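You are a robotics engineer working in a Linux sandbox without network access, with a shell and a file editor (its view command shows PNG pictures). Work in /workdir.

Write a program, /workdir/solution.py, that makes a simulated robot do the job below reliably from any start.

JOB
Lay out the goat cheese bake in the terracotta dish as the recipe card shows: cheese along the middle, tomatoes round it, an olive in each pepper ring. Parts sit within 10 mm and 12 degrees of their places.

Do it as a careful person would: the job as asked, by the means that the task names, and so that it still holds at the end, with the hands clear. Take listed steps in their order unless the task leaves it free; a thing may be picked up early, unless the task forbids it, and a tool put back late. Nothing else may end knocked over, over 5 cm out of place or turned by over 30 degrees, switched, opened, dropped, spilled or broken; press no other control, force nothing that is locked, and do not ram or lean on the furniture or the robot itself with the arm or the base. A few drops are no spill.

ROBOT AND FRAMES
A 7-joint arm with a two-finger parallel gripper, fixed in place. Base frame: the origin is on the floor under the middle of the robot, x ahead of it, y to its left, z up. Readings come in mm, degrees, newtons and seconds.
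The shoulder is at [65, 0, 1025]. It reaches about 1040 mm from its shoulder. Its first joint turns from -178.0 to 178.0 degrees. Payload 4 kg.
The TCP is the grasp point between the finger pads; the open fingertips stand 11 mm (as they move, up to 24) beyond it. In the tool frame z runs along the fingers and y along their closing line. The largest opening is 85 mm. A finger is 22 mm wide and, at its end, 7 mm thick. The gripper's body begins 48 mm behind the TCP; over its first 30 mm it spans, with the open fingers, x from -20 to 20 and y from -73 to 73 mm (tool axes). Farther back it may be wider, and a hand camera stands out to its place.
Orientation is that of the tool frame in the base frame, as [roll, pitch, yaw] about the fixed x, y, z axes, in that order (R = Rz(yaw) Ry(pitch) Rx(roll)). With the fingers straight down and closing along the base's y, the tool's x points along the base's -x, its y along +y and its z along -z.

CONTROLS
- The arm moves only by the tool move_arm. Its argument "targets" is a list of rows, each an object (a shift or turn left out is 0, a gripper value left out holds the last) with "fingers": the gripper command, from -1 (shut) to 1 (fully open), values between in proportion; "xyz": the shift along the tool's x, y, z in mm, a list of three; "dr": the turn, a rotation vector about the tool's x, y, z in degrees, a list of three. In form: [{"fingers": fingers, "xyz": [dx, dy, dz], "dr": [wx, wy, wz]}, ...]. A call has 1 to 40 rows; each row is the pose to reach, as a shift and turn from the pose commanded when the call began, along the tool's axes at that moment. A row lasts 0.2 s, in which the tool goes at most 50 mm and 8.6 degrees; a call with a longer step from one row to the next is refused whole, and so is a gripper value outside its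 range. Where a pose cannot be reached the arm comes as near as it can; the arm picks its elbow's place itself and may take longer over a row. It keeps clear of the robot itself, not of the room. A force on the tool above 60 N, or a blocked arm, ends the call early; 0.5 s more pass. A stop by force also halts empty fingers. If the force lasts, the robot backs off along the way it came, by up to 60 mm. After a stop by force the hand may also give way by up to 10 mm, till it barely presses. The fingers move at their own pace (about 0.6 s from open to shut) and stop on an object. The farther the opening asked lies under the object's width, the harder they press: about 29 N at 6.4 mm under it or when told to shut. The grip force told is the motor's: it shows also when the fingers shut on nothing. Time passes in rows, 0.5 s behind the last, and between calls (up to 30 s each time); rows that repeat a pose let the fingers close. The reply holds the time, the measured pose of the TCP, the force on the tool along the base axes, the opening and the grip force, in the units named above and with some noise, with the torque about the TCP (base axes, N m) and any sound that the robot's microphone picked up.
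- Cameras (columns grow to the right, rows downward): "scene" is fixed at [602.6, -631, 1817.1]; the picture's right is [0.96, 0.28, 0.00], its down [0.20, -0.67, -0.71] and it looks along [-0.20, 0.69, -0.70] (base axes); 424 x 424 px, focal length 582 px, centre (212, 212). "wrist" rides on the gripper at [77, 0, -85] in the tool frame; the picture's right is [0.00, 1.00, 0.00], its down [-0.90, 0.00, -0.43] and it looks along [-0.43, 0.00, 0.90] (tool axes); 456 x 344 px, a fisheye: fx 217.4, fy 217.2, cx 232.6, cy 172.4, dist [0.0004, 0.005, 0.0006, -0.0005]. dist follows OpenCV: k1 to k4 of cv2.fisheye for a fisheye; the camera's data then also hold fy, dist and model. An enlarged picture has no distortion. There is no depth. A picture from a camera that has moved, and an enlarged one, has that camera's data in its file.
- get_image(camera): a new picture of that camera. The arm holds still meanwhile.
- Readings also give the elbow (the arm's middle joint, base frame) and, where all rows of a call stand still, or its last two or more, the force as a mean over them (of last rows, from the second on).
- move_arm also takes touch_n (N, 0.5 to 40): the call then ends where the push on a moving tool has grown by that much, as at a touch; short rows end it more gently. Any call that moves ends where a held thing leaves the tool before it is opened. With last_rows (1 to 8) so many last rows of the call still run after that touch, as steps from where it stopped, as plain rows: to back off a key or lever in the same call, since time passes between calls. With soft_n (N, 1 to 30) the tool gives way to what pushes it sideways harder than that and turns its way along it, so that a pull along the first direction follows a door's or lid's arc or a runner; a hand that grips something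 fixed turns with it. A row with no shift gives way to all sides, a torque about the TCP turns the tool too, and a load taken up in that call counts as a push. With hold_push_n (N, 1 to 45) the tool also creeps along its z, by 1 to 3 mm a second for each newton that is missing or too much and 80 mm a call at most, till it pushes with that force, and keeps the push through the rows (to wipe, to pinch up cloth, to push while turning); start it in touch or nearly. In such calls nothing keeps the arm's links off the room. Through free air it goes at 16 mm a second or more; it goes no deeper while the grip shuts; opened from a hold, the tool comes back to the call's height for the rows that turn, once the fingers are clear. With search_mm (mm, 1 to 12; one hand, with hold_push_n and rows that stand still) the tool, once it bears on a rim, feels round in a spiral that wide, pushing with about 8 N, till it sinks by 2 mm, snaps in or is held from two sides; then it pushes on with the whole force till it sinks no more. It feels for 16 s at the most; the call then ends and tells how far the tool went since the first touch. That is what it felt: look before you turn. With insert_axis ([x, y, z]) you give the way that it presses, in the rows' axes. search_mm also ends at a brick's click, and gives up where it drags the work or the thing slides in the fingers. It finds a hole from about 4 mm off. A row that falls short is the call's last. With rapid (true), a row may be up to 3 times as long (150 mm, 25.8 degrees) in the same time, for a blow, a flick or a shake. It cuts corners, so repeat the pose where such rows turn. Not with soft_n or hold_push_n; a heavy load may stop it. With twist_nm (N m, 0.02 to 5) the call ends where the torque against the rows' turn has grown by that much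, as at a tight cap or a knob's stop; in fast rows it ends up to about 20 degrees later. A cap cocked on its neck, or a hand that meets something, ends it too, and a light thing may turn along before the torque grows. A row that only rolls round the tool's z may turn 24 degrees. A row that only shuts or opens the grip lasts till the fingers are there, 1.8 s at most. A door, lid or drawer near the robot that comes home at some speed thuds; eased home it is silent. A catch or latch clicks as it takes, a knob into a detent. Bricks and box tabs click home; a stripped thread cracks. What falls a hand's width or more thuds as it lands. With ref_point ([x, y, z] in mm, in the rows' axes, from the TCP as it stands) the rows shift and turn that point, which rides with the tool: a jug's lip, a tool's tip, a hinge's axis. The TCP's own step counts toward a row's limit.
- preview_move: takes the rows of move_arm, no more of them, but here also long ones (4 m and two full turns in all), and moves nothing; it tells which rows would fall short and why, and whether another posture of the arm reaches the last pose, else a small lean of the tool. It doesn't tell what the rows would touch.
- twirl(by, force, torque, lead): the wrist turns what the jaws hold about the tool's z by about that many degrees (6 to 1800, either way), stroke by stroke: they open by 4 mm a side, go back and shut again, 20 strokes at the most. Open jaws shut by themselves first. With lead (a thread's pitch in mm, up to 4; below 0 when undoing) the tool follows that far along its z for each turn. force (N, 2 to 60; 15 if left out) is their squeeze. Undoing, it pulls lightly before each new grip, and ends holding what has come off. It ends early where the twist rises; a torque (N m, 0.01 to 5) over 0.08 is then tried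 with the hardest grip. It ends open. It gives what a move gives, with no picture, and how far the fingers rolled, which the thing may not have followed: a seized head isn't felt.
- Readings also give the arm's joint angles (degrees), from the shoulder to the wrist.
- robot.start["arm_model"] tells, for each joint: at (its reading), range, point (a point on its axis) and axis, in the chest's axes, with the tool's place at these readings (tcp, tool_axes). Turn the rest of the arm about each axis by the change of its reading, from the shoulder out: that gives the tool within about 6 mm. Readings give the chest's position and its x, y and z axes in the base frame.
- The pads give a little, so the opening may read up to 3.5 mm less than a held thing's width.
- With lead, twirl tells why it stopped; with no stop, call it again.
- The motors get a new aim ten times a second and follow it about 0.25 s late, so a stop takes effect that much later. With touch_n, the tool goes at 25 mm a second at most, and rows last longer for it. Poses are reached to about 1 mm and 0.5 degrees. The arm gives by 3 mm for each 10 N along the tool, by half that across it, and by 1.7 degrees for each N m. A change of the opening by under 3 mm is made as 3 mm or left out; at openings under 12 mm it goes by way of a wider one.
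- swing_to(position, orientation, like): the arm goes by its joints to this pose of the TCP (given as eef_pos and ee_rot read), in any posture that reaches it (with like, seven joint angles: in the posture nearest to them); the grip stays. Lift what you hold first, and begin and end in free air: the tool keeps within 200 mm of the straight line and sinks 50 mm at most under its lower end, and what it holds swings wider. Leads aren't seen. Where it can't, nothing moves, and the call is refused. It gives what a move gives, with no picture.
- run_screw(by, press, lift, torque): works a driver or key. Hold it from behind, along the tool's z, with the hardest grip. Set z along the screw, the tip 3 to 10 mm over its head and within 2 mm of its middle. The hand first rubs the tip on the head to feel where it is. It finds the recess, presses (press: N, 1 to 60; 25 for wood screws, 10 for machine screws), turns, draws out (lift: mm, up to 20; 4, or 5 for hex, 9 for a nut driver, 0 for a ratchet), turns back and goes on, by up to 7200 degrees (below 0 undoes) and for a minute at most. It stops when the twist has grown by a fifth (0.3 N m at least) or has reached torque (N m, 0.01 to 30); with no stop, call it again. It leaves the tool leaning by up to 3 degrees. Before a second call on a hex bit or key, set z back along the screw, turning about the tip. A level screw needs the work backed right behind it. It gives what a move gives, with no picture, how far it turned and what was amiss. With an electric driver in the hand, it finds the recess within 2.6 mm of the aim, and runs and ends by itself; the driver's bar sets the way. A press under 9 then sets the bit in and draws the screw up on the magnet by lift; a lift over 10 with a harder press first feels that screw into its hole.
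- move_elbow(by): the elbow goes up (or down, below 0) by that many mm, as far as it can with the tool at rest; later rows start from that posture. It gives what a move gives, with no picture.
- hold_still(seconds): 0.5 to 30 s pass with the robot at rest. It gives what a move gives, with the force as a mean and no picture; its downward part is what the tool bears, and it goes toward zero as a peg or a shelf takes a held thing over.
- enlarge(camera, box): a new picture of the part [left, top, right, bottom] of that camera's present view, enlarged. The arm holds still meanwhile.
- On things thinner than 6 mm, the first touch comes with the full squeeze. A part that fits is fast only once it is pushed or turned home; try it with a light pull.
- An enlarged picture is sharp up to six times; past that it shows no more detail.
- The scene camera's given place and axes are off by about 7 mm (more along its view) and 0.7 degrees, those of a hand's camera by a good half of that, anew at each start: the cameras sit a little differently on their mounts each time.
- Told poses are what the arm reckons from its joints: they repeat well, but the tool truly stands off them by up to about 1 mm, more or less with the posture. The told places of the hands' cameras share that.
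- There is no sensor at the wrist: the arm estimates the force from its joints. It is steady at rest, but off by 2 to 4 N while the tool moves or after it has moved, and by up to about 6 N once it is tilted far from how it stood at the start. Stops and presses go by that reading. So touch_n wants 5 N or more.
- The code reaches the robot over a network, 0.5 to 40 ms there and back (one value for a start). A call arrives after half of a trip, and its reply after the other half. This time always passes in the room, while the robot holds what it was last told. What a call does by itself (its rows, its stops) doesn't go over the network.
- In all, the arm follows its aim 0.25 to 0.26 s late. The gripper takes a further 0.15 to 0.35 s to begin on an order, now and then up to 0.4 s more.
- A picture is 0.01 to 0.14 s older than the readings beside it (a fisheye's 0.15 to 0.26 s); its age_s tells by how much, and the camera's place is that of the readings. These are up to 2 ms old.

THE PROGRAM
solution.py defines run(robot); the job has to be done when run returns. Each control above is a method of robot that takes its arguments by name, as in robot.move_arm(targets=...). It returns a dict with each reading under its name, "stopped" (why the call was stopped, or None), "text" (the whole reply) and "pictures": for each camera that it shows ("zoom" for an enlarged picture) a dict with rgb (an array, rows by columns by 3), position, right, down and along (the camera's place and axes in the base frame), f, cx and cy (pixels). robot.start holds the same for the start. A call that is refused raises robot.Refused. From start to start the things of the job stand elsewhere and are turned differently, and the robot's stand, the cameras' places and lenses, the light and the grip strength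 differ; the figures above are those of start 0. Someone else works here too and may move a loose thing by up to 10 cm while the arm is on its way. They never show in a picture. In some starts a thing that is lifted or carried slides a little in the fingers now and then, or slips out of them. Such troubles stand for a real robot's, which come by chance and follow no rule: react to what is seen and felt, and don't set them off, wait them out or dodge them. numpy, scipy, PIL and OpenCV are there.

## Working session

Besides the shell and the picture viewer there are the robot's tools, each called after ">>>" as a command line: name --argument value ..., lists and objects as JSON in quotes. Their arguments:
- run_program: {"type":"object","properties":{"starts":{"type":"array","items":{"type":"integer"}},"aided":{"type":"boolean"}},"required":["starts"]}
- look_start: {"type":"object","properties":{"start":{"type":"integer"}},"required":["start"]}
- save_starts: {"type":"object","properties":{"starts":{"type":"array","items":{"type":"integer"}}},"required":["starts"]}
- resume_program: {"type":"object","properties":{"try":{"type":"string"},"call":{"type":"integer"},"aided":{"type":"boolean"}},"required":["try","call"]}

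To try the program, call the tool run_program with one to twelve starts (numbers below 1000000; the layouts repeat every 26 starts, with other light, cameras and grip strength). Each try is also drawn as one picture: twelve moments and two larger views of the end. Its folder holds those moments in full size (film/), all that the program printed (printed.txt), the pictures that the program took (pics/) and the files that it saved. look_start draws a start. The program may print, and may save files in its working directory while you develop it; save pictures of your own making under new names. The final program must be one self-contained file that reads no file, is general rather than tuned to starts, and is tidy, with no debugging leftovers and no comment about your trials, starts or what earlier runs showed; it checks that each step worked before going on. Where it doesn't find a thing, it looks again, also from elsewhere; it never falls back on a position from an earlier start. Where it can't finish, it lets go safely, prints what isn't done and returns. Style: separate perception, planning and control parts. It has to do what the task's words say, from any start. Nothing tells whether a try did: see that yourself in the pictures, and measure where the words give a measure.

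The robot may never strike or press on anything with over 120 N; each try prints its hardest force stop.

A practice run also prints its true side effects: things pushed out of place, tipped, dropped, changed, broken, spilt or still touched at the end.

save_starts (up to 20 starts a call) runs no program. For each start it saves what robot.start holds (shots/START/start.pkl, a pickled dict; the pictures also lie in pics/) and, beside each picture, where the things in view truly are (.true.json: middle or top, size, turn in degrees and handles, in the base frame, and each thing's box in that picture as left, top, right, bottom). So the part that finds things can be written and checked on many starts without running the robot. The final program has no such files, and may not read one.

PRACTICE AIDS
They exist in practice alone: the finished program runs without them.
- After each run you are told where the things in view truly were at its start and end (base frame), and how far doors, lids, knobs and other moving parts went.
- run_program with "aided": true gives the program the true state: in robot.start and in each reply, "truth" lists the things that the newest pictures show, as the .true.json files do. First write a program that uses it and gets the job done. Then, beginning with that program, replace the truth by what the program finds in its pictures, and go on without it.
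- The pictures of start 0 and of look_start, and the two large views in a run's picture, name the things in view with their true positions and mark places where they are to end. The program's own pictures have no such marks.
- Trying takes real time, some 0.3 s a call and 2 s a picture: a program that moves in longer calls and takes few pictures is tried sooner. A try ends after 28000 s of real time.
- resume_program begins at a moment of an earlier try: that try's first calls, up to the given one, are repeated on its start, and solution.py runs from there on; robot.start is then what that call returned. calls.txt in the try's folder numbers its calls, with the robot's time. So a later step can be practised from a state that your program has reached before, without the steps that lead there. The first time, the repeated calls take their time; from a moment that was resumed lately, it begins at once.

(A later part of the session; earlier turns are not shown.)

```bash
cd /workdir && cat src/c_fitting.py
```

```text
# ======================================================================================
# Perception: fitting outlines
# ======================================================================================

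DISH, BOARD, RINGED = "dish", "board", "olive in a ring"
ANGLES = np.linspace(0, 2 * np.pi, 48, endpoint=False)
SPOKES = np.column_stack([np.cos(ANGLES), np.sin(ANGLES), 0 * ANGLES])
LEVEL = 9.0

# What is greater inside a thing than outside, as weights of the tones; None for any change.
# In a ring an olive lies among dark shadows and mirrors the green all round its edge, so
# there it is told by its redness, which ends a little inside its outline.
INSIDE = {CHEESE: None, RING: None, TOMATO: (1, 0, -0.5), OLIVE: (-0.5, -0.5, -1),
          RINGED: (1, 0, 0), DISH: (1, 0, 0), BOARD: (-1, -1, 0.5)}
FAINT_EDGE = {CHEESE: 0.008, RING: 0.04, TOMATO: 0.04, OLIVE: 0.05,
              RINGED: 0.02, DISH: 0.02, BOARD: 0.03}
ANY_CHANGE = np.array([1.5, 1.5, 1.0], np.float32)


def skin(kind, left, right):
    """Points on the skin of an oblong part. `left` and `right` give how far it reaches to
    either side, at even steps round its outline from the front end to the back."""
    length, width, height = SIZE[kind]
    steps, round_about = grid(np.linspace(0, np.pi, 61), ANGLES).T
    left, right = (CubicSpline(np.linspace(0, np.pi, len(side) + 2), [0, *side, 0])(steps)
                   for side in (left, right))
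    girth = (left + right) / 2
    return np.column_stack([length / 2 * np.cos(steps),
                            (left - right) / 2 + girth * np.cos(round_about),
                            girth * height / width * np.sin(round_about)])


SKINS = {TOMATO: skin(TOMATO, [6.4, 16.6, 18.3, 19, 17.5, 13.9, 8.4],
                      [8.1, 14.9, 18.5, 19, 16.2, 13.2, 8.4]),
         OLIVE: skin(OLIVE, [4.5, 7.7, 8.8, 7.7, 4.5], [4.5, 7.7, 8.8, 7.7, 4.5])}
SKINS[RINGED] = SKINS[OLIVE] * (1 - 2.4 / np.array(SIZE[OLIVE]))

# The edges of the round parts: radius, height, +1 for an outer edge or -1 for a hole, and
# between which slopes of the view onto the wall there (above 0 from outside) they show.
CIRCLES = {CHEESE: [(23.6, 8.5, 1, -9, 0), (22.4, 10, 1, 0, 9), (23.6, -8.5, 1, 0.1, 9)],
           RING: [(19.4, 5.0, 1, -9, 9), (15.1, 5.0, -1, -9, 9)]}

# How far an outline may differ from the above: all round, then in waves along it.
BUMP_DOUBTS = {CHEESE: [0.2] + [0.7] * 6, RING: [0.2] + [0.7] * 6,
               TOMATO: [0.12], OLIVE: [0.1], RINGED: [0.2]}


def looks(kind, centre):
    """What a part looks like where it lies, as a key to the tables above."""
    return RINGED if kind == OLIVE and centre[2] > CHEESE_TOP_Z else kind


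def outline(kind, eye):
    """The edges of a part that show from `eye`: points and their anticlockwise tangents,
    all in the part's own frame."""
    if kind in SKINS:
        toward = unit(eye)
        side = unit(np.cross(toward, [0.6, 0.8, 0.01]))
        outward = SPOKES[:, :2] @ np.array([side, np.cross(toward, side)])
        seen = SKINS[kind] / (np.linalg.norm(eye) - SKINS[kind] @ toward)[:, None]
        return SKINS[kind][(seen @ outward.T).argmax(0)], np.cross(toward, outward)
    points, tangents = [], []
    for radius, height, sense, low, high in CIRCLES[kind]:
        slope = (SPOKES @ eye - radius) / abs(eye[2])
        spokes = SPOKES[(slope > low) & (slope <= high)]
        points.append(radius * spokes + height * UP)
        tangents.append(sense * np.cross(UP, spokes))
    return np.concatenate(points), np.concatenate(tangents)


def bumped(points, bumps):
    """The points of a part's outline, moved in or out by its own size and unevenness."""
    angle = np.arctan2(points[:, 1], points[:, 0])
    waves = [np.cos(0 * angle)] + [wave(k * angle) for k in (2, 3, 4) for wave in (np.cos, np.sin)]
    return points + unit(points * [1, 1, 0]) * (bumps @ waves[:len(bumps)])[:, None]


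def outward_in(view, points, tangents):
    """The pixels of edge points, and the direction out of the thing at each."""
    pixels = view.project(points)
    along = unit(view.project(points + tangents) - pixels)
    return pixels, along[:, ::-1] * [-1, 1]


@dataclass(frozen=True, eq=False)
class Edges:
    """Where a view shows an edge near each of some expected points, and how clearly."""
    view: View
    pixels: np.ndarray
    outward: np.ndarray
    weights: np.ndarray
    shown: np.ndarray
    scale: float

    @staticmethod
    def near(view, kind, points, tangents, reach):
        pixels, outward = outward_in(view, points, tangents)
        scale = view.pixels_per_mm(points.mean(0))
        steps = int(2 * reach * scale) + 7
        offsets = np.arange(-steps, steps + 1) / 2
        line = pixels[:, None] + outward[:, None] * offsets[:, None]
        along = outward[:, None, ::-1] * [1, -1]
        profile = np.mean([sample(view.tones, line + shift * along) for shift in range(-3, 4)], 0)
        drop = -2 * ndimage.gaussian_filter1d(profile, 2, axis=1, order=1)
        strength = (np.linalg.norm(drop * ANY_CHANGE, axis=-1) if INSIDE[kind] is None
                    else np.maximum(drop @ INSIDE[kind], 0))
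        clarity = strength ** 2 / (strength ** 2 + FAINT_EDGE[kind] ** 2)
        peak = strength == ndimage.maximum_filter1d(strength, 7, axis=1)
        within = np.abs(offsets) <= reach * scale + 0.5
        merit = peak * within * clarity * strength ** 0.3 * np.exp(-(offsets / (reach * scale + 1)) ** 2)
        if kind == DISH:  # the gloss on the rim makes a second edge, a little farther in
            merit *= np.exp(offsets / scale / 3.5)
        rows, best = np.arange(len(points)), merit.argmax(1).clip(1, 2 * steps - 1)
        before, at, after = (strength[rows, best + k] for k in (-1, 0, 1))
        nudge = np.clip((after - before) / (2 * at - before - after + 1e-9) / 4, -0.25, 0.25)
        shown = view.shows(points)
        return Edges(view, pixels + outward * (offsets[best] + nudge)[:, None], outward,
                     clarity[rows, best] * (merit.max(1) > 0) * shown, shown, scale)

    def misses(self, points, view=None):
        """How far these points lie outside the edges that were found, in mm."""
        pixels = (view or self.view).project(points)
        return ((pixels - self.pixels) * self.outward).sum(1) / self.scale


def settle(kind, views, shape, values, doubt, reaches, tolerance, aim=lambda view, values: view):
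    """Change the values till the outline that they describe lies on the views' edges.

    shape(view, values) gives the outline as the view sees it now, as a function that
    returns its points and tangents for any values. `doubt` is how far each value may
    well be off. Returns the values and the share of the outline that lies on edges.
    """
    first = values = np.array(values, float)
    for reach in reaches:
        drawn = [shape(view, values) for view in views]
        found = [Edges.near(aim(view, values), kind, *draw(values), reach)
                 for view, draw in zip(views, drawn)]
        weights = np.concatenate([edges.weights for edges in found])

        def misses(trial):
            return np.concatenate([edges.misses(draw(trial)[0], aim(view, trial))
                                   for view, draw, edges in zip(views, drawn, found)])

        for _ in range(3):
            now = misses(values)
            change = np.column_stack([misses(values + step) - now for step in np.diag(doubt) / 100]) * 100
            trust = weights / (1 + (now / max(tolerance, reach / 3)) ** 2) ** 2 / tolerance ** 2
            values = values - doubt * np.linalg.solve(
                change.T * trust @ change + np.eye(len(values)),
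                change.T * trust @ now + (values - first) / doubt)
    shown = sum(edges.shown.sum() for edges in found)
    support = weights @ np.exp(-(misses(values) / (2 * tolerance)) ** 2)
    return values, support / max(shown, len(weights) / 2)


def edge_field(view, kind):
    """For each pixel the direction out of the thing, if an edge of it runs near by."""
    faint = FAINT_EDGE[kind]
    if INSIDE[kind] is None:
        square = (slopes(view.tones * ANY_CHANGE, 1.5) ** 2).sum(-1)
        edges = square / (np.abs(square) + faint ** 2)
    else:
        drop = -slopes(view.tones @ np.float32(INSIDE[kind]), 1.0)
        edges = drop * np.abs(drop) / (np.abs(drop) ** 2 + faint ** 2)
    return cv2.merge([edges.real.astype(np.float32), edges.imag.astype(np.float32)])


def likely_frames(views, kind, centre, turns, shifts, count):
    """The best few of all these turns and shifts of a part, judged by the views' edges."""
    kind, scores = looks(kind, centre), np.zeros((len(turns), len(shifts)))
    for view in views:
        edges = cv2.GaussianBlur(edge_field(view, kind), (0, 0), view.pixels_per_mm(centre))
        moves = view.project(centre + shifts) - view.project(centre)
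        for row, axes in zip(scores, turns):
            frame = Frame(centre, axes)
            points, tangents = outline(kind, frame.inner(view.eye.origin))
            pixels, outward = outward_in(view, frame.outer(points), tangents @ axes.T)
            wanted = (outward @ [1, 1j]) ** (2 if INSIDE[kind] is None else 1)
            wanted = np.column_stack([wanted.real, wanted.imag]) / len(points)
            row += sample(edges, pixels + moves[:, None]).reshape(len(shifts), -1) @ wanted.ravel()
    return [Frame(centre + shifts[scores[k].argmax()], turns[k])
            for k in np.argsort(-scores.max(1))[:count]]


def refine_part(views, kind, frame, shift_doubt, turn_doubt):
    """Fit a part that is nearly in this frame. The doubts go along the frame's axes."""
    look = looks(kind, frame.origin)

    def posed(values):
        return frame @ Frame(values[:3], turn(values[3:6]))

    def shape(view, values):
        points, tangents = outline(look, posed(values).inner(view.eye.origin))

        def draw(trial):
            pose = posed(trial)
            return pose.outer(bumped(points, trial[6:])), tangents @ pose.axes.T
        return draw

    doubt = np.r_[shift_doubt, turn_doubt, BUMP_DOUBTS[look]]
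    values, support = settle(look, views, shape, 0 * doubt, doubt, (2.5, 2.5, 2, 1.5, 1), 0.4)
    return Part(kind, posed(values), support)


def recheck_part(views, part):
    """Fit a part again that should still be as it was."""
    yaw_doubt = 0.01 if part.kind in ROUND else 5
    return refine_part(views, part.kind, part.frame, [3, 3, 0.5], [0.01, 0.01, yaw_doubt])


def measure_part(views, guess, rises=range(-9, 16, 3), may_lean=False):
    """Fit a part near a guess to close views from different sides.

    `rises` are the heights above the guess that are tried. Only round parts lean.
    """
    kind = guess.kind
    shifts = grid(np.arange(-14, 15, 2), np.arange(-14, 15, 2), rises)
    shift_doubt = [5, 5, 5 if len(rises) > 1 else 0.5]

    def fits(turns, turn_doubt):
        return [refine_part(views, kind, frame, shift_doubt, turn_doubt)
                for frame in likely_frames(views, kind, guess.centre, turns, shifts, 4)]

    if kind not in ROUND:
        found = fits([turn(UP * yaw) for yaw in range(0, SYMMETRY[kind], 15)], [0.01, 0.01, 10])
    else:
        found = fits([np.eye(3)], [0.01] * 3)
        if may_lean:
            found += fits([turn(tilt * heading(side)) for tilt, step in ((12, 45), (22, 30), (33, 24))
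                           for side in range(0, 360, step)], [10, 10, 0.01])
    return max(found, key=lambda part: part.score + 0.05 * (part.frame.tilt < LEVEL))


def rested(part, levels):
    """The part laid flat on the nearest of these levels, if it is close to lying so."""
    if part.frame.tilt > LEVEL:
        return part
    height = min(np.array(levels) + SIZE[part.kind][2] / 2, key=lambda z: abs(z - part.centre[2]))
    if abs(height - part.centre[2]) > 8:
        height = max(part.centre[2], TABLE_Z + SIZE[part.kind][2] / 2)
    return replace(part, frame=Frame.level(*part.centre[:2], height, part.frame.yaw))


def rim_shape(values):
    """The dish's outline for the values x, y and yaw."""
    dish = Frame.level(values[0], values[1], RIM_Z + 0.5, values[2])
    spokes = np.r_[SPOKES, SPOKES @ turn(UP * 180 / len(SPOKES))]
    radii = np.r_[DISH_RADII, 0]
    return dish.outer(spokes * radii), unit(np.cross(UP, spokes) * radii) @ dish.axes.T


def measure_dish(views, dish):
    """Fit the dish's rim. Returns its frame and how well the views bear it out."""
    values, support = settle(DISH, views, lambda *_: rim_shape, [*dish.origin[:2], dish.yaw],
                             np.array([10, 10, 5.0]), (8, 4, 2), 0.5)
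    return Frame.level(values[0], values[1], TABLE_Z, values[2]), support


def dish_stands(view, dish):
    """Whether the part of the rim that this view shows is where the dish should be."""
    seen, support = measure_dish([view], dish)
    rim, _ = rim_shape([*seen.origin[:2], seen.yaw])
    return support > 0.3 and np.abs(rim_distance(dish, rim[view.shows(rim)])).mean() < 4


def measure_mount(views, dish):
    """How the wrist camera sits off its told place, from views of the dish's rim."""
    def mount(values):
        return Frame(values[3:6], turn(values[6:]))

    values, support = settle(DISH, views, lambda *_: rim_shape, [*dish.origin[:2], dish.yaw] + [0] * 6,
                             np.array([20, 20, 5, 4, 4, 4, 0.5, 0.5, 0.5]), (12, 8, 5, 3, 2), 0.5,
                             lambda view, values: view.remounted(mount(values)))
    return mount(values), Frame.level(values[0], values[1], TABLE_Z, values[2]), support


def measure_board(views, board):
    """Fit the edges of the cutting board."""
    steps = np.linspace(-0.45, 0.45, 16)
    side = np.column_stack([0 * steps + 0.5, steps, 0 * steps])
    points = np.concatenate([side @ turn(UP * 90 * k).T for k in range(4)])
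    tangents = np.repeat([heading(90 * k + 90) for k in range(4)], len(steps), 0)

    def draw(values):
        frame = Frame.level(values[0], values[1], BOARD_Z, values[2])
        return frame.outer(points * [*BOARD_SIZE, 0]), tangents @ frame.axes.T

    values, _ = settle(BOARD, views, lambda *_: draw, [*board.origin[:2], board.yaw],
                       np.array([10, 10, 3.0]), (10, 6, 3), 1.0)
    return Frame.level(values[0], values[1], BOARD_Z, values[2])
```

```bash
cd /workdir && cat src/d_planning.py
```

```text
# ======================================================================================
# Planning
# ======================================================================================

@dataclass(frozen=True)
class Place:
    """Where the recipe wants a part, in the dish's frame, and the place that it lies on."""
    kind: str
    x: float
    y: float
    yaw: float = 0.0
    on: "Place" = None

    @property
    def frame(self):
        floor = CHEESE_TOP_Z if self.on else SAUCE_Z
        return Frame.level(self.x, self.y, floor - TABLE_Z + SIZE[self.kind][2] / 2, self.yaw)

    @property
    def stack(self):
        """This place and those under it."""
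        return [self] + (self.on.stack if self.on else [])

    def error(self, frame):
        """How far a part with this frame in the dish is off: in mm and in degrees."""
        twist = 0 if self.kind in ROUND else wrap(frame.yaw - self.yaw, 180)
        return np.linalg.norm(frame.origin - self.frame.origin), max(abs(twist), frame.tilt)

    def __str__(self):
        return f"{self.kind} at ({self.x:.0f}, {self.y:.0f}) in the dish"


def recipe():
    """The card's steps in their order: cheese, tomatoes on either side, rings, olives."""
    cheeses = [Place(CHEESE, x, 0) for x in (-60, 0, 60)]
    tomatoes = [Place(TOMATO, x, side * y, side * yaw) for side in (1, -1)
                for x, y, yaw in ((-74, 51, 16.5), (74, 51, -16.5), (0, 61, 0))]
    rings = [Place(RING, cheese.x, 0, on=cheese) for cheese in cheeses]
    olives = [Place(OLIVE, ring.x, 0, on=ring) for ring in rings]
    return cheeses + tomatoes + rings + olives


class Trouble(Exception):
    """A step did not work out."""


WRIST_BACK = 309.5
LEAST_STRETCH, MOST_STRETCH, MOST_TWIST = 280.0, 722.0, 138.0
WIDE_OPEN = 85.0
APPROACH = 55.0
CARRY_Z = RIM_Z + 20
VIEW_DISTANCE = {CHEESE: 240.0, TOMATO: 240.0, RING: 240.0, OLIVE: 175.0}
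FINGERS_DOWN = np.diag([1.0, -1.0, -1.0])


def pointing(yaw, lean):
    """Tool axes: fingers down at this yaw, then leaned by this rotation vector."""
    return turn(lean) @ turn(UP * yaw) @ FINGERS_DOWN


def yaw_and_lean(axes):
    lean = tilt_to(-axes[:, 2])
    return bearing(turn(-lean) @ axes[:, 0]), lean


def wrist(tool):
    """The wrist as seen from the shoulder."""
    return tool.outer([0, 0, -WRIST_BACK]) - SHOULDER


def twist(tool):
    """About how far the last joint is turned for this pose."""
    return wrap(yaw_and_lean(tool.axes)[0] - bearing(wrist(tool)))


def reach_margin(tool):
    stretch = np.linalg.norm(wrist(tool))
    return min(stretch - LEAST_STRETCH, MOST_STRETCH - stretch)


def backed(tool, distance):
    return tool.shifted(-distance * tool.axes[:, 2])


@cache
def hand_points(opening):
    """Points on the fingers, the gripper's body and the camera, in the tool frame."""
    fingers = [(x, side * (opening / 2 + share * finger_thickness(behind)), fingertip(opening) - behind)
               for behind, x, side, share in grid([0, 6, 12, 17, 20, 27, 35, 50],
                                                  [-11, -5.5, 0, 5.5, 11], [-1, 1], [0, 1])]
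    return np.r_[fingers, grid([-20, 20], np.linspace(-73, 73, 7), [-48, -78]),
                 grid([55, 110], [-30, 0, 30], [-65, -160]), 50 * SPOKES[::4] - 180 * UP]


@dataclass(frozen=True, eq=False)
class Surroundings:
    """What the hand has to keep clear of. `loose` parts are known only roughly; `shunned`
    are tool poses in which a grip has failed."""
    card: Frame
    dish: Frame = None
    board: Frame = None
    placed: tuple = ()
    loose: tuple = ()
    shunned: tuple = ()

    def card_room(self, tool):
        return card_distance(self.card, tool.outer(hand_points(WIDE_OPEN))).min()

    def room(self, points):
        """The least distance of these points from anything. Heights are known well, so
        room above a flat top counts fourfold."""
        def above(level):
            return 4 * (points[:, 2] - level)

        rim = rim_distance(self.dish, points)
        wall = np.interp(points[:, 2], [SAUCE_Z, RIM_Z], [-12, -6]) - rim
        gaps = [above(TABLE_Z), card_distance(self.card, points) - 12,
                np.maximum.reduce([rim, points[:, 2] - RIM_Z, np.minimum(wall, above(SAUCE_Z))])]
        if self.board:
            gaps.append(np.maximum(board_distance(self.board, points) - 1, above(BOARD_Z)))
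        for part in self.placed + self.loose:
            local, half = part.frame.inner(points), np.array(SIZE[part.kind]) / 2
            if part in self.loose:
                half = np.array([half[0], half[0], half[2] + 4])
            if part.kind in ROUND:
                gap = np.maximum(np.hypot(*local.T[:2]) - half[0], 4 * (local[:, 2] - half[2]))
            else:
                gap = np.linalg.norm(local, axis=1) * (1 - 1 / np.linalg.norm(local / half, 2.3, axis=1))
            gaps.append(np.maximum(gap, -2) if part in self.loose else gap)
        return np.min(gaps)

    def failures(self, tool):
        """How often a grip much like this one has failed."""
        return sum(np.linalg.norm(tool.origin - other.origin) < 4
                   and abs(tool.axes[:, 1] @ other.axes[:, 1]) > 0.95 for other in self.shunned)


@dataclass(frozen=True, eq=False)
class Grip:
    """A way to hold a part: the tool's frame in the part's frame, and the width held."""
    tool: Frame
    width: float
    cost: float


@dataclass(frozen=True, eq=False)
class Transfer:
    """A plan for one part: where and how wide the hand takes it and where it lets go."""
    part: Part = None
    grip: Grip = None
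    pick: Frame = None
    put: Frame = None
    opening: float = 0.0
    cost: float = np.inf

    @property
    def result(self):
        return Part(self.part.kind, self.put @ self.grip.tool.inverse())

    @property
    def is_nudge(self):
        move = self.pick.inverse() @ self.put
        return np.linalg.norm(move.origin) < 14 and np.linalg.norm(turn_vector(move.axes)) < 35


# The choices for a grip, each with its cost: the closing line's angle to the part's long
# axis, the fingertips' height above its underside, and its place across the pads.
HOLDS = {CHEESE: ({90: 0}, {5: 0, 9: 1, 13: 3}, {0: 0}),
         RING: ({90: 0}, {2: 0, 4: 1.5, 6: 4}, {0: 0}),
         TOMATO: ({90: 0, 270: 0}, {9: 0, 12.5: 2}, {0: 0}),
         OLIVE: ({90: 0}, {5.5: 0, 10.5: 9}, {0: 0, -5: 1.5, 5: 1.5})}
# Grips that free an olive from a tight spot, but may turn it.
SKEW_ANGLES = {angle: abs(angle - 90) / 15 for angle in range(0, 180, 15)}
RELEASE_GAP = 4.0
LEAST_ROOM = -4.0
DETOUR_COST = 6.0


@cache
def grips(kind, skew):
    """The ways to hold a part, the cheapest first."""
    length, breadth, height = SIZE[kind]
    angles, heights, sides = HOLDS[kind]
    angles = SKEW_ANGLES if skew and kind == OLIVE else angles
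    rolls = [0] if kind in ROUND else [0, -10, 10]
    found = []
    for angle, tips, aside, roll, pitch in product(angles, heights, sides, rolls, range(-32, 33, 8)):
        axes = turn(UP * (angle + 90)) @ FINGERS_DOWN @ turn([roll, 0, 0]) @ turn([0, pitch, 0])
        beyond_middle = (height / 2 - tips - 11 * abs(axes[2, 0])) / abs(axes[2, 2])
        if beyond_middle < -2.5:
            continue
        width = np.linalg.norm(heading(angle) * [length, breadth, 0])
        if kind not in ROUND:
            width *= np.sqrt(1 - (min(0, beyond_middle) / (height / 2)) ** 2)
        cost = angles[angle] + heights[tips] + sides[aside]
        cost += abs(roll) / 2 + abs(pitch) / 8 + max(0, 2 - beyond_middle)
        found.append(Grip(Frame(axes @ [aside, 0, beyond_middle - fingertip(width)], axes), width, cost))
    return sorted(found, key=lambda grip: grip.cost)


def best_pose(kind, frame, grip, gap, around):
    """The cost and the best tool pose for this grip on a part in this frame, with the
    fingers opening by a gap."""
    hand = np.r_[hand_points(grip.width), hand_points(grip.width + gap)]
    best = np.inf, None
    for yaw in range(0, 360, SYMMETRY[kind]):
        tool = frame @ Frame.level(0, 0, 0, yaw) @ grip.tool
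        raised = tool.shifted(UP * (CARRY_Z - TABLE_Z))
        margin = min(reach_margin(pose) for pose in (tool, raised, backed(tool, APPROACH)))
        if margin < 0 or abs(twist(tool)) > MOST_TWIST:
            continue
        cost = (twist(tool) / 110) ** 2 + tool.tilt / 20 + max(0, 20 - margin) / 20
        cost += 8 * around.failures(tool)
        if cost < best[0]:
            room = around.room(tool.outer(hand))
            cost += max(0, 6 - room) ** 2 / 3 if room > LEAST_ROOM else np.inf
            best = min(best, (cost, tool), key=itemgetter(0))
    return best


def plan_transfer(part, goals, around, skew=False):
    """The best way to take a part to one of the goals: pairs of a frame and a cost.
    The plan's cost is infinite if there is no way."""
    plan = Transfer()
    for grip in grips(part.kind, skew):
        for gap, extra in ((16, 0), (8, 1.5)):
            if grip.cost + extra >= plan.cost:
                break
            pick_cost, pick = best_pose(part.kind, part.frame, grip, gap, around)
            for goal, goal_cost in goals:
                cost = grip.cost + extra + pick_cost + goal_cost
                if cost < plan.cost:
                    put_cost, put = best_pose(part.kind, goal, grip, RELEASE_GAP, around)
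                    if cost + put_cost < plan.cost:
                        plan = Transfer(part, grip, pick, put, grip.width + gap, cost + put_cost)
    return plan


def plan_detour(part, spots, goals, around):
    """The best way to lay a part on one of these free spots, so turned that it can be
    taken anew from there to a goal. The plan's cost covers both legs."""
    middle = UP * SIZE[part.kind][2] / 2
    yaws = [0] if part.kind in ROUND else range(0, SYMMETRY[part.kind], 45)
    stops = [Frame.level(*spot + middle, yaw) for spot in spots for yaw in yaws]
    onward = [(stop, DETOUR_COST + plan_transfer(Part(part.kind, stop), goals, around).cost)
              for stop in stops]
    return plan_transfer(part, sorted(onward, key=itemgetter(1)), around, skew=True)


def plan_view(seat, eye, target, around, turned=0, leaned=0, baseline=0):
    """Tool poses that put the camera, which sits at `seat` on the tool, at `eye` and a
    baseline to the side of it, with the target in view. The tool is twisted and leaned
    outward about as asked; a place out of reach is drawn in."""
    outward = heading(bearing(eye - SHOULDER))
    inward = outward * np.sign(450 - spacing(eye, SHOULDER))
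    options = grid(np.arange(0, 400, 20), np.arange(-120, 121, 20), np.arange(-18, 25, 6), [1, -1])
    costs = np.abs(options[:, :3] - [0, turned, leaned]) @ [1 / 2, 1 / 15, 1 / 4]
    for pull, yaw, lean, side in options[np.argsort(costs, kind="stable")]:
        axes = pointing(bearing(outward) + yaw, np.cross(outward, UP) * lean)
        first = Frame(eye + pull * inward - axes @ seat.origin, axes)
        poses = first, first.shifted(side * baseline * axes[:, 1])
        sights = [unit((tool @ seat).inner(target)) for tool in poses]
        if (all(reach_margin(tool) > 0 and abs(twist(tool)) < MOST_TWIST for tool in poses)
                and all(-0.5 < sight[1] < 0.1 and sight[2] > 0.8 for sight in sights)
                and all(tool.outer(hand_points(WIDE_OPEN))[:, 2].min() > CARRY_Z for tool in poses)
                and all(around.card_room(tool) > 30 for tool in poses)):
            return poses
    raise Trouble("no place to look from")


def straight_path(start, goal, step):
    """Poses on the straight line from start to goal, a step apart at most."""
    move = start.inverse() @ goal
    rotation = turn_vector(move.axes)
    count = int(max(np.linalg.norm(move.origin) / step, np.linalg.norm(rotation) / 6)) + 1
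    return [start @ Frame(share * move.origin, turn(share * rotation))
            for share in np.arange(1, count + 1) / count]


def plan_path(start, start_twist, goal, around, step):
    """Poses from start to goal, a step apart at most. The way bends where a straight one
    would leave the arm's reach or come near the card."""
    (yaw, lean), (goal_yaw, goal_lean) = yaw_and_lean(start.axes), yaw_and_lean(goal.axes)
    swing = (bearing(wrist(goal)) + twist(goal)) - (bearing(wrist(start)) + start_twist)
    swing += wrap(goal_yaw - yaw - swing)
    distance = np.linalg.norm(goal.origin - start.origin)
    count = int(1.3 * max(distance / step, (abs(swing) + np.linalg.norm(goal_lean - lean)) / 7.5)) + 1
    shares = np.arange(1, count + 1) / count
    shares -= 0.2 * np.sin(2 * np.pi * shares) / (2 * np.pi)

    def path(bend):
        for share in shares:
            point = start.origin + share * (goal.origin - start.origin)
            pull = np.clip(450 - spacing(point, SHOULDER), -distance / 4, distance / 4)
            point = point + heading(bearing(point - SHOULDER)) * pull * bend * np.sin(np.pi * share)
            yield Frame(point, pointing(yaw + share * swing, lean + share * (goal_lean - lean)))

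    def shortfall(poses):
        return max(max(0, -5 - reach_margin(pose), 25 - around.card_room(pose)) for pose in poses)

    return min((list(path(bend)) for bend in (0, 0.25, 0.5, 0.75, 1)), key=shortfall)
```

```bash
cd /workdir && cat src/e_control.py
```

```text
# ======================================================================================
# Control
# ======================================================================================

class Arm:
    """Moves the arm and the fingers, and checks that they did as asked."""
    HOLDING_FORCE = 1.0
    SQUEEZE = {CHEESE: 3.0, RING: 4.6, TOMATO: 5.4, OLIVE: 4.2}  # closing past the width, mm

    def __init__(self, robot):
        self.robot, self.reading = robot, robot.start
        self.aimed_opening = WIDE_OPEN

    @property
    def pose(self):
        return Frame(np.array(self.reading["eef_pos"], float),
                     Rotation.from_euler("xyz", self.reading["ee_rot"], degrees=True).as_matrix())

    @property
    def opening(self):
        return self.reading["opening"]

    @property
    def holding(self):
        return self.reading["gripper_force"] > self.HOLDING_FORCE

    @property
    def jolted(self):
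        """Whether the last move ended early only because the held part gave a little."""
        return self.holding and "left the tool" in (self.reading["stopped"] or "")

    def follow(self, poses, **guard):
        """Pass through the poses. Returns why the arm stopped early, or None."""
        aimed = self.pose
        poses = list(poses)
        while poses:
            batch, poses = poses[:20], poses[20:]
            steps = [aimed.inverse() @ pose for pose in batch + batch[-1:] * (0 if poses else 2)]
            self.reading = self.robot.move_arm(targets=[
                {"xyz": step.origin.tolist(), "dr": turn_vector(step.axes).tolist(),
                 "fingers": self.aimed_opening / 42.5 - 1} for step in steps], **guard)
            if self.reading["stopped"]:
                return self.reading["stopped"]
            aimed = batch[-1]
        return None

    def slide(self, goal, step=30.0, **guard):
        """Go straight to a pose near by. Returns why the arm stopped early, or None."""
        for _ in range(4):
            stop = self.follow(straight_path(self.pose, goal, step), **guard)
            if not self.jolted:
                break
        return stop

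    def rise(self, height):
        if self.pose.origin[2] < height - 2:
            self.slide(self.pose.shifted(UP * (height - self.pose.origin[2])))

    def travel(self, goal, around, step=40.0):
        """Go to a pose through free air, never lower than the lower end."""
        for _ in range(5):
            last_joint = self.reading["joint angles"][6]
            now = last_joint + wrap(twist(self.pose) - last_joint)
            stop = self.follow(plan_path(self.pose, now, goal, around, step))
            if stop and not self.jolted:
                raise Trouble(f"stopped on the way: {stop}")
            self.raise_elbow()
            miss = self.pose.inverse() @ goal
            if np.linalg.norm(miss.origin) < 5 and np.linalg.norm(turn_vector(miss.axes)) < 2:
                return
        raise Trouble("the arm did not get there")

    def raise_elbow(self):
        """Bring the elbow back up if it has swung aside, where the arm is less exact."""
        line = unit(wrist(self.pose))
        elbow = np.array(self.reading["elbow"]) - SHOULDER
        elbow -= line * (elbow @ line)
        highest = np.linalg.norm(elbow) * np.hypot(*line[:2])
        if elbow[2] < 0.94 * highest:
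            self.reading = self.robot.move_elbow(by=float(highest - elbow[2]))

    def feel_to(self, goal, step):
        """Go straight to a pose, stopping at a touch. Returns how far short it ended."""
        self.slide(goal, step, touch_n=7)
        return np.linalg.norm(goal.origin - self.pose.origin)

    def open_to(self, opening):
        """Set the fingers and wait till they have come to rest."""
        self.aimed_opening = float(np.clip(opening, 0, WIDE_OPEN))
        self.follow([self.pose])
        self.reading = self.robot.hold_still(seconds=0.5)

    def grip(self, kind, width):
        """Close in one stroke on a part of about this width, firmly but not so as to bruise
        it. Returns whether the fingers stopped on it."""
        self.open_to(width - self.SQUEEZE[kind])
        return self.holding and self.opening < width + 3

    def release(self):
        """Open just enough to free what is held, and draw the fingers back from it."""
        for _ in range(3):
            self.open_to(self.opening + RELEASE_GAP + 1.5)
            if not self.holding:
                break
        self.slide(backed(self.pose, 40), 15)


class Camera:
    """Takes pictures with the wrist camera."""

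    def __init__(self, arm):
        self.arm = arm
        self.plain = View.of(arm.robot.start["pictures"]["wrist"])
        self.seat = arm.pose.inverse() @ self.plain.eye
        self.mount = Frame.level(0, 0, 0, 0)

    def view(self, reply, name):
        return View.of(reply["pictures"][name], self.arm.pose, self.arm.opening).remounted(self.mount)

    def look(self):
        return self.view(self.arm.robot.get_image(camera="wrist"), "wrist")

    def zoom(self, target, radius):
        """An enlarged picture of what lies within a radius of the target."""
        now = replace(self.plain, eye=self.arm.pose @ self.seat)
        size = np.array(now.tones.shape[1::-1])
        angle = np.arctan(radius / np.linalg.norm(target - now.eye.origin))
        half = min(size.min() // 2 - 1, int(now.picture["f"] * angle))
        middle = np.clip(now.project(target), half, size - half).astype(int)
        box = np.r_[middle - half, middle + half].tolist()
        return self.view(self.arm.robot.enlarge(camera="wrist", box=box), "zoom")
```

```bash
cd /workdir && cat src/f_job.py; cat dev/shim.py; cat dev/build.py
```

```text
# ======================================================================================
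# The job
# ======================================================================================

class Cook:
    """Finds the things, then fills the recipe's places one by one, checking each."""
    FAINT_FIT, SURE_FIT = 0.35, 0.45
    GOOD, FAIR, TOLERABLE = (6.5, 7.5), (8.0, 9.0), (10.0, 12.0)  # mm and degrees off a place
    TRIES = 14
    AWKWARD = 16.0

    def __init__(self, robot):
        self.robot, self.arm = robot, Arm(robot)
        self.camera = Camera(self.arm)
        self.card = self.dish = self.board = self.wood = None
        self.loose = {kind: [] for kind in SIZE}  # parts still to take, as roughly seen
        self.placed = {}  # for each filled place, its part in the dish's frame
        self.vacated = []  # points where parts lay flat before they were taken
        self.shunned = []
        self.surveys = 0
        self.places = recipe()
        self.tries = dict.fromkeys(self.places, 0)

    def lying_at(self, place):
        return replace(self.placed[place], frame=self.dish @ self.placed[place].frame)

    def note(self, place, part):
        self.placed[place] = replace(part, frame=self.dish.inverse() @ part.frame)

    def around(self, loose=(), without=None):
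        """The surroundings, leaving out the part at one place with all that lies on it."""
        placed = [self.lying_at(place) for place in self.placed if without not in place.stack]
        return Surroundings(self.card, self.dish, self.board, tuple(placed), tuple(loose), tuple(self.shunned))

    def go(self, pose, opening=WIDE_OPEN):
        """Take the empty hand to a pose."""
        self.arm.rise(min(pose.origin[2], CARRY_Z + 50))
        self.arm.aimed_opening = opening
        self.arm.travel(pose, self.around())

    def go_to_view(self, eye, target, **how):
        """Take the camera to a viewpoint. Returns the pose for a second view beside it."""
        first, second = plan_view(self.camera.seat, eye, target, self.around(), **how)
        self.go(first)
        return second

    def overview(self, spot):
        spot = spot * [1, 1, 0] + TABLE_Z * UP
        self.go_to_view(spot + 450 * UP, spot, leaned=20)
        return self.camera.look()

    def find(self, views, kind, centre, reach):
        """Parts of a kind that are not yet in their places."""
        taken = [part.centre for part in self.around().placed if part.kind == kind]
        return [part for part in find_parts(views, kind, centre, reach, self.card, self.wood)
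                if all(spacing(part.centre, other) > 0.6 * SIZE[kind][1] + 8 for other in taken)]

    def remember(self, part, score):
        """Put a part on the list of loose ones; the highest score is taken first."""
        self.forget(part)
        self.loose[part.kind].append(replace(part, score=score))

    def forget(self, part):
        self.loose[part.kind] = [other for other in self.loose[part.kind]
                                 if spacing(other.centre, part.centre) > SIZE[part.kind][1] * 0.8]

    # ---- getting the bearings ----

    def prepare(self):
        picture = self.robot.start["pictures"]["scene"]
        for _ in range(3):
            self.card = self.card or find_card(View.of(picture))
            picture = picture if self.card else self.robot.get_image(camera="scene")["pictures"]["scene"]
        if self.card is None:
            raise Trouble("the recipe card was not found")
        self.arm.rise(1075)
        self.search_dish()
        self.calibrate()
        self.survey()

    def search_dish(self):
        for back, across in ((-250, 0), (-280, 150), (-280, -150), (-380, 0), (-250, 350), (-250, -350)):
            spot = self.card.outer([back, across, 0])
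            view = self.overview(spot)
            self.wood = wood_tone(view, self.card) if self.wood is None else self.wood
            dish = find_dish(view, spot, self.card, self.wood)
            if dish:
                return self.set_dish(dish)
        raise Trouble("the dish was not found")

    def set_dish(self, dish):
        """Of the dish's two ends, +x stays the same one: at first the right or far one."""
        wanted = self.dish.yaw if self.dish else self.card.yaw - 55
        self.dish = Frame.level(*dish.origin, wanted + wrap(dish.yaw - wanted, 180))

    def calibrate(self):
        """Look at the dish's rim from all round, to learn how the camera truly sits."""
        for _ in range(3):
            middle, views = self.dish.origin + (RIM_Z - TABLE_Z) * UP, []
            for turned, height, ahead, aside in ((-100, 300, 40, 70), (-40, 380, 60, -80), (0, 240, 10, 0),
                                                 (40, 380, 60, 80), (100, 300, 40, -70)):
                offset = turn(UP * (bearing(middle - SHOULDER) + turned)) @ [ahead, aside, height]
                self.go_to_view(middle + offset, middle, turned=turned)
                views.append(self.camera.zoom(middle, 200))
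            mount, dish, support = measure_mount(views, self.dish)
            if support > self.SURE_FIT:
                self.camera.mount = self.camera.mount @ mount
                return self.set_dish(dish)
            self.search_dish()
        raise Trouble("the dish's rim could not be measured")

    def survey(self):
        """Look over the table for the board and the parts, each time from other places."""
        middle = self.card.inner(self.dish.origin)[1]
        back, shift = ((-250, 0), (-380, 100), (-130, -100))[self.surveys % 3]
        self.surveys += 1
        views = [self.overview(self.card.outer([back, middle + across + shift, 0]))
                 for across in (330, 0, -220, -440)]
        board = find_board(views, self.dish.origin, self.card, self.wood)
        self.board = measure_board(views, board) if board else self.board
        self.loose = {kind: self.find(views, kind, self.dish.origin, 760) for kind in SIZE}

    # ---- looking closely ----

    def levels(self, part):
        """The heights of the surfaces that a part may rest on where it is."""
        if rim_distance(self.dish, part.centre) < 0:
            return [SAUCE_Z, CHEESE_TOP_Z]
        floor = TRAY_Z if part.kind == TOMATO else TABLE_Z
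        if self.board is None:
            return [floor, BOARD_Z]
        edge = board_distance(self.board, part.centre)
        if edge < -6:
            return [BOARD_Z]
        return [floor, BOARD_Z] if edge < SIZE[part.kind][0] / 2 + 8 else [floor]

    def measure(self, views, guess, place=None):
        """Fit a part. One that is near its place lies level there; others may lean where
        surfaces of different heights meet."""
        if place:
            home = (self.dish @ place.frame).origin
            level = replace(guess, frame=Frame.level(*guess.centre[:2], home[2], 0))
            part = measure_part(views, level, rises=[0])
            if part.score > self.SURE_FIT and spacing(part.centre, home) < 10:
                return rested(part, [home[2] - SIZE[part.kind][2] / 2])
        part = measure_part(views, guess, may_lean=len(self.levels(guess)) > 1)
        return rested(part, self.levels(part))

    def inspect(self, guess, place=None):
        """Measure the part at a place or the loose one near a guess. Returns it and its
        loose neighbours."""
        distance, radius = VIEW_DISTANCE[guess.kind], SIZE[guess.kind][0] / 2 + 25
        for _ in range(3):
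            aside = self.go_to_view(guess.centre + distance * UP, guess.centre, baseline=0.42 * distance)
            wide = self.camera.look()
            if place:
                break
            near = self.find([wide], guess.kind, guess.centre, 150)
            if not near:
                raise Trouble(f"no {guess.kind} lies where one was seen")
            before, guess = guess, likeliest(near, guess.centre)
            if spacing(guess.centre, before.centre) < 15:
                break
        views = [self.camera.zoom(guess.centre, radius)]
        self.go(aside)
        views.append(self.camera.zoom(guess.centre, radius))
        part = self.measure(views, guess, place)
        if part.score < self.SURE_FIT:
            raise Trouble(f"the {guess.kind} could not be made out")
        neighbours = [other for kind in SIZE for other in self.find([wide], kind, part.centre, 130)
                      if other.score > SURE_LIKENESS[kind] and apart(part, other)]
        return part, neighbours

    def locate(self, kind):
        """Measure the likeliest loose part of this kind."""
        if not self.loose[kind]:
            self.survey()
        if not self.loose[kind]:
            raise Trouble(f"no {kind} was found")
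        guess = max(self.loose[kind], key=lambda part: part.score)
        self.forget(guess)
        part, neighbours = self.inspect(guess)
        self.forget(part)
        return part, neighbours

    def verify(self, place):
        """Measure the part at a place from near by. If it is not there, it counts as loose."""
        try:
            part, neighbours = self.inspect(self.lying_at(place), place)
        except Trouble:
            self.remember(self.lying_at(place), 2)
            del self.placed[place]
            raise
        self.note(place, part)
        return part, neighbours

    def view_dish(self):
        """Measure the dish again, wherever it now stands. Returns two views of its inside."""
        for _ in range(3):
            middle = self.dish.origin + 30 * UP
            aside = self.go_to_view(middle + 270 * UP, middle, leaned=6, baseline=100)
            dish, support = measure_dish([self.camera.zoom(middle, 200)], self.dish)
            shift = spacing(dish.origin, self.dish.origin)
            if support > self.SURE_FIT and shift < 10:
                if shift > 1.5 or abs(wrap(dish.yaw - self.dish.yaw)) > 1:
                    self.set_dish(dish)
                first = self.camera.zoom(middle, 120)
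                self.go(aside)
                return [first, self.camera.zoom(middle, 120)]
            self.search_dish()
        raise Trouble("the dish could not be made out")

    def check_dish(self):
        """Check every part that was put in the dish, and look for strays. A part that
        cannot be measured well from here gets the score 0, which calls for a closer look."""
        views = self.view_dish()
        for place in self.placed:
            known = self.lying_at(place)
            part = recheck_part(views, known)
            unmoved = spacing(part.centre, known.centre) < 2.5
            if place.kind == OLIVE:
                part = known if unmoved and part.score > self.FAINT_FIT else replace(known, score=0)
            elif not (unmoved and 0 < 0.8 * known.score < part.score):
                part = self.measure(views, known, place)
            sure = part.score > self.FAINT_FIT
            self.note(place, rested(part, self.levels(part)) if sure else replace(known, score=0))
        for kind in SIZE:
            for part in self.find(views, kind, self.dish.origin, 180):
                if part.score > SURE_LIKENESS[kind] and rim_distance(self.dish, part.centre) < -10:
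                    self.remember(part, 1.5)

    # ---- moving a part ----

    def goals(self, place):
        """The frames in which a part fills this place, each with a cost."""
        frame = self.dish @ place.frame
        if place.kind == OLIVE:  # the fingers do not fit into the ring, so it is let go just above
            frame = frame.shifted((self.lying_at(place.on).centre - frame.origin) * [1, 1, 0])
            return [(frame.shifted(UP * drop), drop / 2) for drop in (0, 3, 5.7, 8, 11)]
        if place.kind == TOMATO:  # a little farther out, a finger has room beside the cheese
            outward = frame.axes[:, 1] * np.sign(place.y)
            return [(frame.shifted(outward * shift) @ Frame.level(0, 0, 0, yaw), shift / 3 + yaw / 6)
                    for yaw in (0, 180) for shift in (0, 1.5, 3)]
        return [(frame, 0)]

    def free_spots(self, part):
        """A few points near a part where another lay flat before, and the part's own."""
        loose = [other for parts in self.loose.values() for other in parts]
        spots = [spot for spot in self.vacated if rim_distance(self.dish, spot) > 40
                 and all(spacing(spot, other.centre) > 60 for other in loose)
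                 and (self.board is None or abs(board_distance(self.board, spot)) > 25)]
        spots.sort(key=lambda spot: spacing(spot, part.centre))
        return spots[:3] + [np.r_[part.centre[:2], part.foot]] * (part.kind == TOMATO)

    def pick(self, plan):
        arm, part = self.arm, plan.part
        hover = backed(plan.pick, APPROACH)
        self.go(hover.shifted(UP * max(0, CARRY_Z + 25 - hover.origin[2])), plan.opening)
        arm.slide(hover)
        again = recheck_part([self.camera.zoom(part.centre, SIZE[part.kind][0] / 2 + 22)], part)
        if again.score < 0.3 or spacing(again.centre, part.centre) > 3.5:
            raise Trouble(f"the {part.kind} has moved")
        if arm.feel_to(plan.pick, 5) > 2.5 or not arm.grip(part.kind, plan.grip.width):
            self.shunned.append(plan.pick)
            raise Trouble(f"the fingers did not get hold of the {part.kind}")

    def carry(self, plan, goal):
        """Lift the held part and bring it above a pose."""
        arm = self.arm

        def above(pose):
            foot = Part(plan.part.kind, pose @ plan.grip.tool.inverse()).foot
            return pose.shifted(UP * max(8, CARRY_Z - foot))

        start = arm.pose
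        if arm.slide(start.shifted(UP * 8), 4) or arm.slide(above(start), 20) or not arm.holding:
            raise Trouble(f"the {plan.part.kind} slipped out")
        arm.travel(above(goal), self.around(), step=30)
        if not arm.holding:
            raise Trouble(f"the {plan.part.kind} slipped out")

    def set_down(self, plan, goal):
        if self.arm.feel_to(goal.shifted(UP * 0.3), 4) > 14 and self.arm.holding:
            raise Trouble(f"something is in the way of the {plan.part.kind}")
        self.arm.release()

    def transfer(self, plan):
        self.pick(plan)
        if plan.is_nudge:
            self.arm.slide(self.arm.pose.shifted(UP * 1.5))
            self.arm.feel_to(plan.put.shifted(UP * 1.5), 2)
        else:
            self.carry(plan, plan.put)
            into_dish = rim_distance(self.dish, plan.put.origin) < 0
            if into_dish and not dish_stands(self.camera.look(), self.dish):
                raise Trouble("the dish has moved")
        self.set_down(plan, plan.put)

    def recover(self, plan):
        """After a setback: lay a part that is still held back where it was and free the
        hand. Returns the part as it should now lie, roughly."""
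        arm, part = self.arm, plan.part
        if arm.holding and spacing(arm.pose.origin, plan.pick.origin) > 5:
            with suppress(Trouble):
                self.carry(plan, plan.pick)
        if arm.holding:
            arm.feel_to(arm.pose.shifted(UP * (plan.pick.origin[2] - arm.pose.origin[2])), 4)
        under_hand = arm.pose.outer(plan.grip.tool.inverse().origin)
        arm.release()
        if spacing(under_hand, part.centre) < 40:
            return part
        return replace(part, frame=Frame.level(*under_hand[:2], part.centre[2], 0))

    def fill(self, place):
        """Bring a part to this place, or set right the one that lies there."""
        if place in self.placed:
            part, neighbours = self.verify(place)
            if self.settled(place):
                return
        else:
            part, neighbours = self.locate(place.kind)
        goals, around = self.goals(place), self.around(neighbours, without=place)
        plan = direct = plan_transfer(part, goals, around)
        if direct.cost > self.AWKWARD and place not in self.placed:
            detour = plan_detour(part, self.free_spots(part), goals, around)
            plan = detour if detour.cost < direct.cost else direct
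        if plan.cost == np.inf:
            if place not in self.placed:
                self.remember(part, SURE_LIKENESS[part.kind])
            raise Trouble(f"no room or reach to move the {part.kind}")
        try:
            self.transfer(plan)
        except Trouble:
            left = self.recover(plan)
            if place in self.placed:
                self.note(place, replace(left, score=0))
            else:
                self.remember(left, 2)
            raise
        if plan is not direct:
            self.remember(plan.result, 2)
            return
        if part.frame.tilt < LEVEL and rim_distance(self.dish, part.centre) > 0:
            self.vacated.append(np.r_[part.centre[:2], part.foot])
        self.note(place, plan.result)
        self.check_dish()

    # ---- the whole job ----

    def within(self, place, limits):
        part = self.placed.get(place)
        return bool(part and part.score > 0 and np.all(np.less(place.error(part.frame), limits)))

    def settled(self, place):
        """A part is set right readily while it is the newest, later only if need be."""
        later = self.places[self.places.index(place) + 1:]
        newest = not any(other in self.placed for other in later)
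        return self.within(place, self.GOOD if newest and self.tries[place] < 4 else self.FAIR)

    def next_place(self):
        for place in self.places:
            ready = place.on is None or place.on in self.placed
            if ready and not self.settled(place) and self.tries[place] < self.TRIES:
                return place
        return None

    def work(self):
        self.prepare()
        while place := self.next_place():
            self.tries[place] += 1
            try:
                self.fill(place)
            except Trouble as trouble:
                print(f"Trying again: {trouble}.")
                self.check_dish()

    def withdraw(self):
        """Leave the hand empty and well above the table."""
        if self.arm.holding:
            self.arm.feel_to(self.arm.pose.shifted(UP * (BOARD_Z - self.arm.pose.origin[2])), 4)
            self.arm.release()
        self.arm.rise(CARRY_Z + 100)

    def undone(self):
        return [place for place in self.places if not self.within(place, self.TOLERABLE)]


def run(robot):
    cook = Cook(robot)
    try:
        cook.work()
    except (Trouble, robot.Refused) as trouble:
        print(f"Stopped: {trouble}.")
    cook.withdraw()
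    undone = cook.undone()
    print("Not done: " + "; ".join(map(str, undone)) if undone else "The bake is laid out.")
# ---- development logging (not part of the final program) ----
import pickle as _pickle, time as _time, traceback as _tb
_LOG=[];_TXT=open('trace.txt','w');_STATE={}
_KIND={'goat cheese round':CHEESE,'plum tomato':TOMATO,'pepper ring':RING,'black olive':OLIVE}
def _say(*a): print('%6.1f'%_STATE.get('clock',0),*a,file=_TXT,flush=True)
def _vs(part):
    T=[t for t in _STATE.get('truth') or [] if _KIND.get(t['name'])==part.kind]
    s='%s %s yaw %.0f tilt %.0f sc %.2f'%(part.kind[:6],part.centre.round(1),part.frame.yaw,part.frame.tilt,part.score)
    if T:
        t=min(T,key=lambda t:np.linalg.norm(part.centre-t['centre']))
        s+=' | err %s dyaw %.0f truetilt %.0f'%((part.centre-t['centre']).round(1),0 if part.kind in ROUND else wrap(part.frame.yaw-t['yaw'],360 if part.kind==TOMATO else 180),t['tilt'])
    return s
def _held(r):
    if r['gripper_force']<1 or not r.get('truth'): return ''
    tool=Frame(np.array(r['eef_pos'],float),Rotation.from_euler('xyz',r['ee_rot'],degrees=True).as_matrix())
    t=min(r['truth'],key=lambda t:np.linalg.norm(tool.inner(t['centre'])-[0,0,15]))
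    return 'HELD %s yaw %.0f tilt %.0f'%(tool.inner(t['centre']).round(1),wrap(t['yaw']-tool.yaw),t['tilt'])
class _Robot:
    def __init__(s,r): s._r=r;s.start=r.start;s.Refused=r.Refused;s.n=0
    def __getattr__(s,name):
        f=getattr(s._r,name)
        def call(**kw):
            s.n+=1;r=f(**kw);_STATE['clock']=r.get('clock',_STATE.get('clock',0))
            if r.get('truth'): _STATE['truth']=r['truth']
            if name in('get_image','enlarge'):
                who=[fr.name for fr in _tb.extract_stack() if fr.name in vars(Cook)]
                _LOG.append(dict(n=s.n,tag=who[-1],who=who,cam=list(r['pictures'].values())[-1] if name=='get_image' else r['pictures']['zoom'],truth=r.get('truth'),p=_STATE['cook'].arm.reading['eef_pos'],rot=_STATE['cook'].arm.reading['ee_rot'],op=_STATE['cook'].arm.reading['opening'],box=kw.get('box'),mount=_STATE['cook'].camera.mount.origin.tolist()+turn_vector(_STATE['cook'].camera.mount.axes).tolist()))
                _say('  #%d pic'%s.n,len(_LOG)-1,who[-1])
            else:
                snd=[l for l in r['text'].split('\n') if 'sound' in l.lower() or 'thud' in l.lower()]
                _say('  #%d'%s.n,name,len(kw.get('targets',[])),'T' if 'touch_n' in kw else '',r['eef_pos'],'F',r['contact_force'],'op %.1f/%.1f'%(r['opening'],_STATE['cook'].arm.aimed_opening),'g',r['gripper_force'],'j7',r['joint angles'][6],(r['stopped'] or '')[:60],*snd,_held(r))
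            return r
        return call
def _wrap(name,show):
    f=globals()[name]
    def g(*a,**k):
        r=f(*a,**k);_say(name,show(r,*a));return r
    globals()[name]=g
def _idx(views): return [next((i for i in range(len(_LOG)-1,-1,-1) if _LOG[i]['cam'] is v.picture),None) for v in views]
_FITS=[]
def _fit(name):
    def show(r,views,guess,*_):
        _FITS.append((name,_idx(views),guess.kind,guess.frame.origin,guess.frame.axes,r.frame.origin,r.frame.axes,r.score));return _vs(r)
    _wrap(name,show)
_fit('measure_part');_fit('recheck_part')
def _dish(d):
    T=[t for t in _STATE.get('truth') or [] if 'dish' in t['name']]
    return '%s %.1f'%(d.origin[:2].round(1),d.yaw)+(' | err %s %.1f'%((d.origin-T[0]['centre'])[:2].round(1),wrap(d.yaw-T[0]['yaw'],180)) if T else '')
_wrap('measure_dish',lambda r,*a:_dish(r[0])+' sup %.2f'%r[1])
_wrap('measure_mount',lambda r,*a:'%s %s '%(r[0].origin.round(1),turn_vector(r[0].axes).round(2))+_dish(r[1])+' sup %.2f'%r[2])
_wrap('find_parts',lambda r,v,k,*a:k+' '+' '.join('(%d,%d)%.2f'%(*p.centre[:2],p.score) for p in r))
_PLANS=[]
def _fr(f): return None if f is None else (f.origin,f.axes)
def _plan(r,part,goals,ar):
    pp=lambda p:(p.kind,_fr(p.frame),p.score)
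    _PLANS.append(dict(t=_STATE['clock'],part=pp(part),goals=[(_fr(g),c) for g,c in goals],card=_fr(ar.card),dish=_fr(ar.dish),board=_fr(ar.board),placed=[pp(p) for p in ar.placed],loose=[pp(p) for p in ar.loose],shunned=[_fr(p) for p in ar.shunned]))
    if r.cost==np.inf: return 'NONE'
    return 'w %.1f open %.1f cost %.1f/%.1f pick tilt %.0f tw %.0f put tilt %.0f tw %.0f room %.1f %.1f nb %d%s'%(r.grip.width,r.opening,r.grip.cost,r.cost,r.pick.tilt,twist(r.pick),r.put.tilt,twist(r.put),ar.room(r.pick.outer(hand_points(r.opening))),ar.room(r.put.outer(hand_points(r.grip.width+RELEASE_GAP))),len(ar.loose),' NUDGE'*int(r.is_nudge))
_pt=plan_transfer;_pd=plan_detour
def plan_transfer(*a,**k):
    r=_pt(*a,**k)
    if not _STATE.get('detour'): _say('plan_transfer',_plan(r,*a))
    return r
def plan_detour(part,spots,goals,ar):
    _STATE['detour']=1;r=_pd(part,spots,goals,ar);_STATE['detour']=0;_say('plan_detour',len(spots),_plan(r,part,goals,ar));return r
_init=Cook.__init__
def _i(s,r): _STATE['cook']=s;_init(s,r)
Cook.__init__=_i
_fill=Cook.fill
def _f(s,place):
    _say('==== FILL',place)
    try: _fill(s,place)
    except Trouble as t: _say('TROUBLE',t);raise
    _say('RESULT',place,np.round(place.error(s.placed[place].frame),1) if place in s.placed else None)
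Cook.fill=_f
_run=run
def run(robot):
    np.set_printoptions(suppress=True);t0=_time.process_time()
    try: _run(_Robot(robot))
    finally:
        _say('cpu',_time.process_time()-t0);c=_STATE['cook']
        _pickle.dump(_LOG,open('log.pkl','wb'));_pickle.dump(dict(fits=_FITS,plans=_PLANS,card=c.card and (c.card.origin,c.card.axes),wood=c.wood),open('fits.pkl','wb'))
import glob,sys
def source(): return ''.join(open(f).read() for f in sorted(glob.glob('/workdir/src/*.py'))).rstrip('\n')+'\n'
if __name__=='__main__':
    s=source()
    for f in sys.argv[1:]: s+='\n\n'+open(f).read()
    open('/workdir/solution.py','w').write(s)
```

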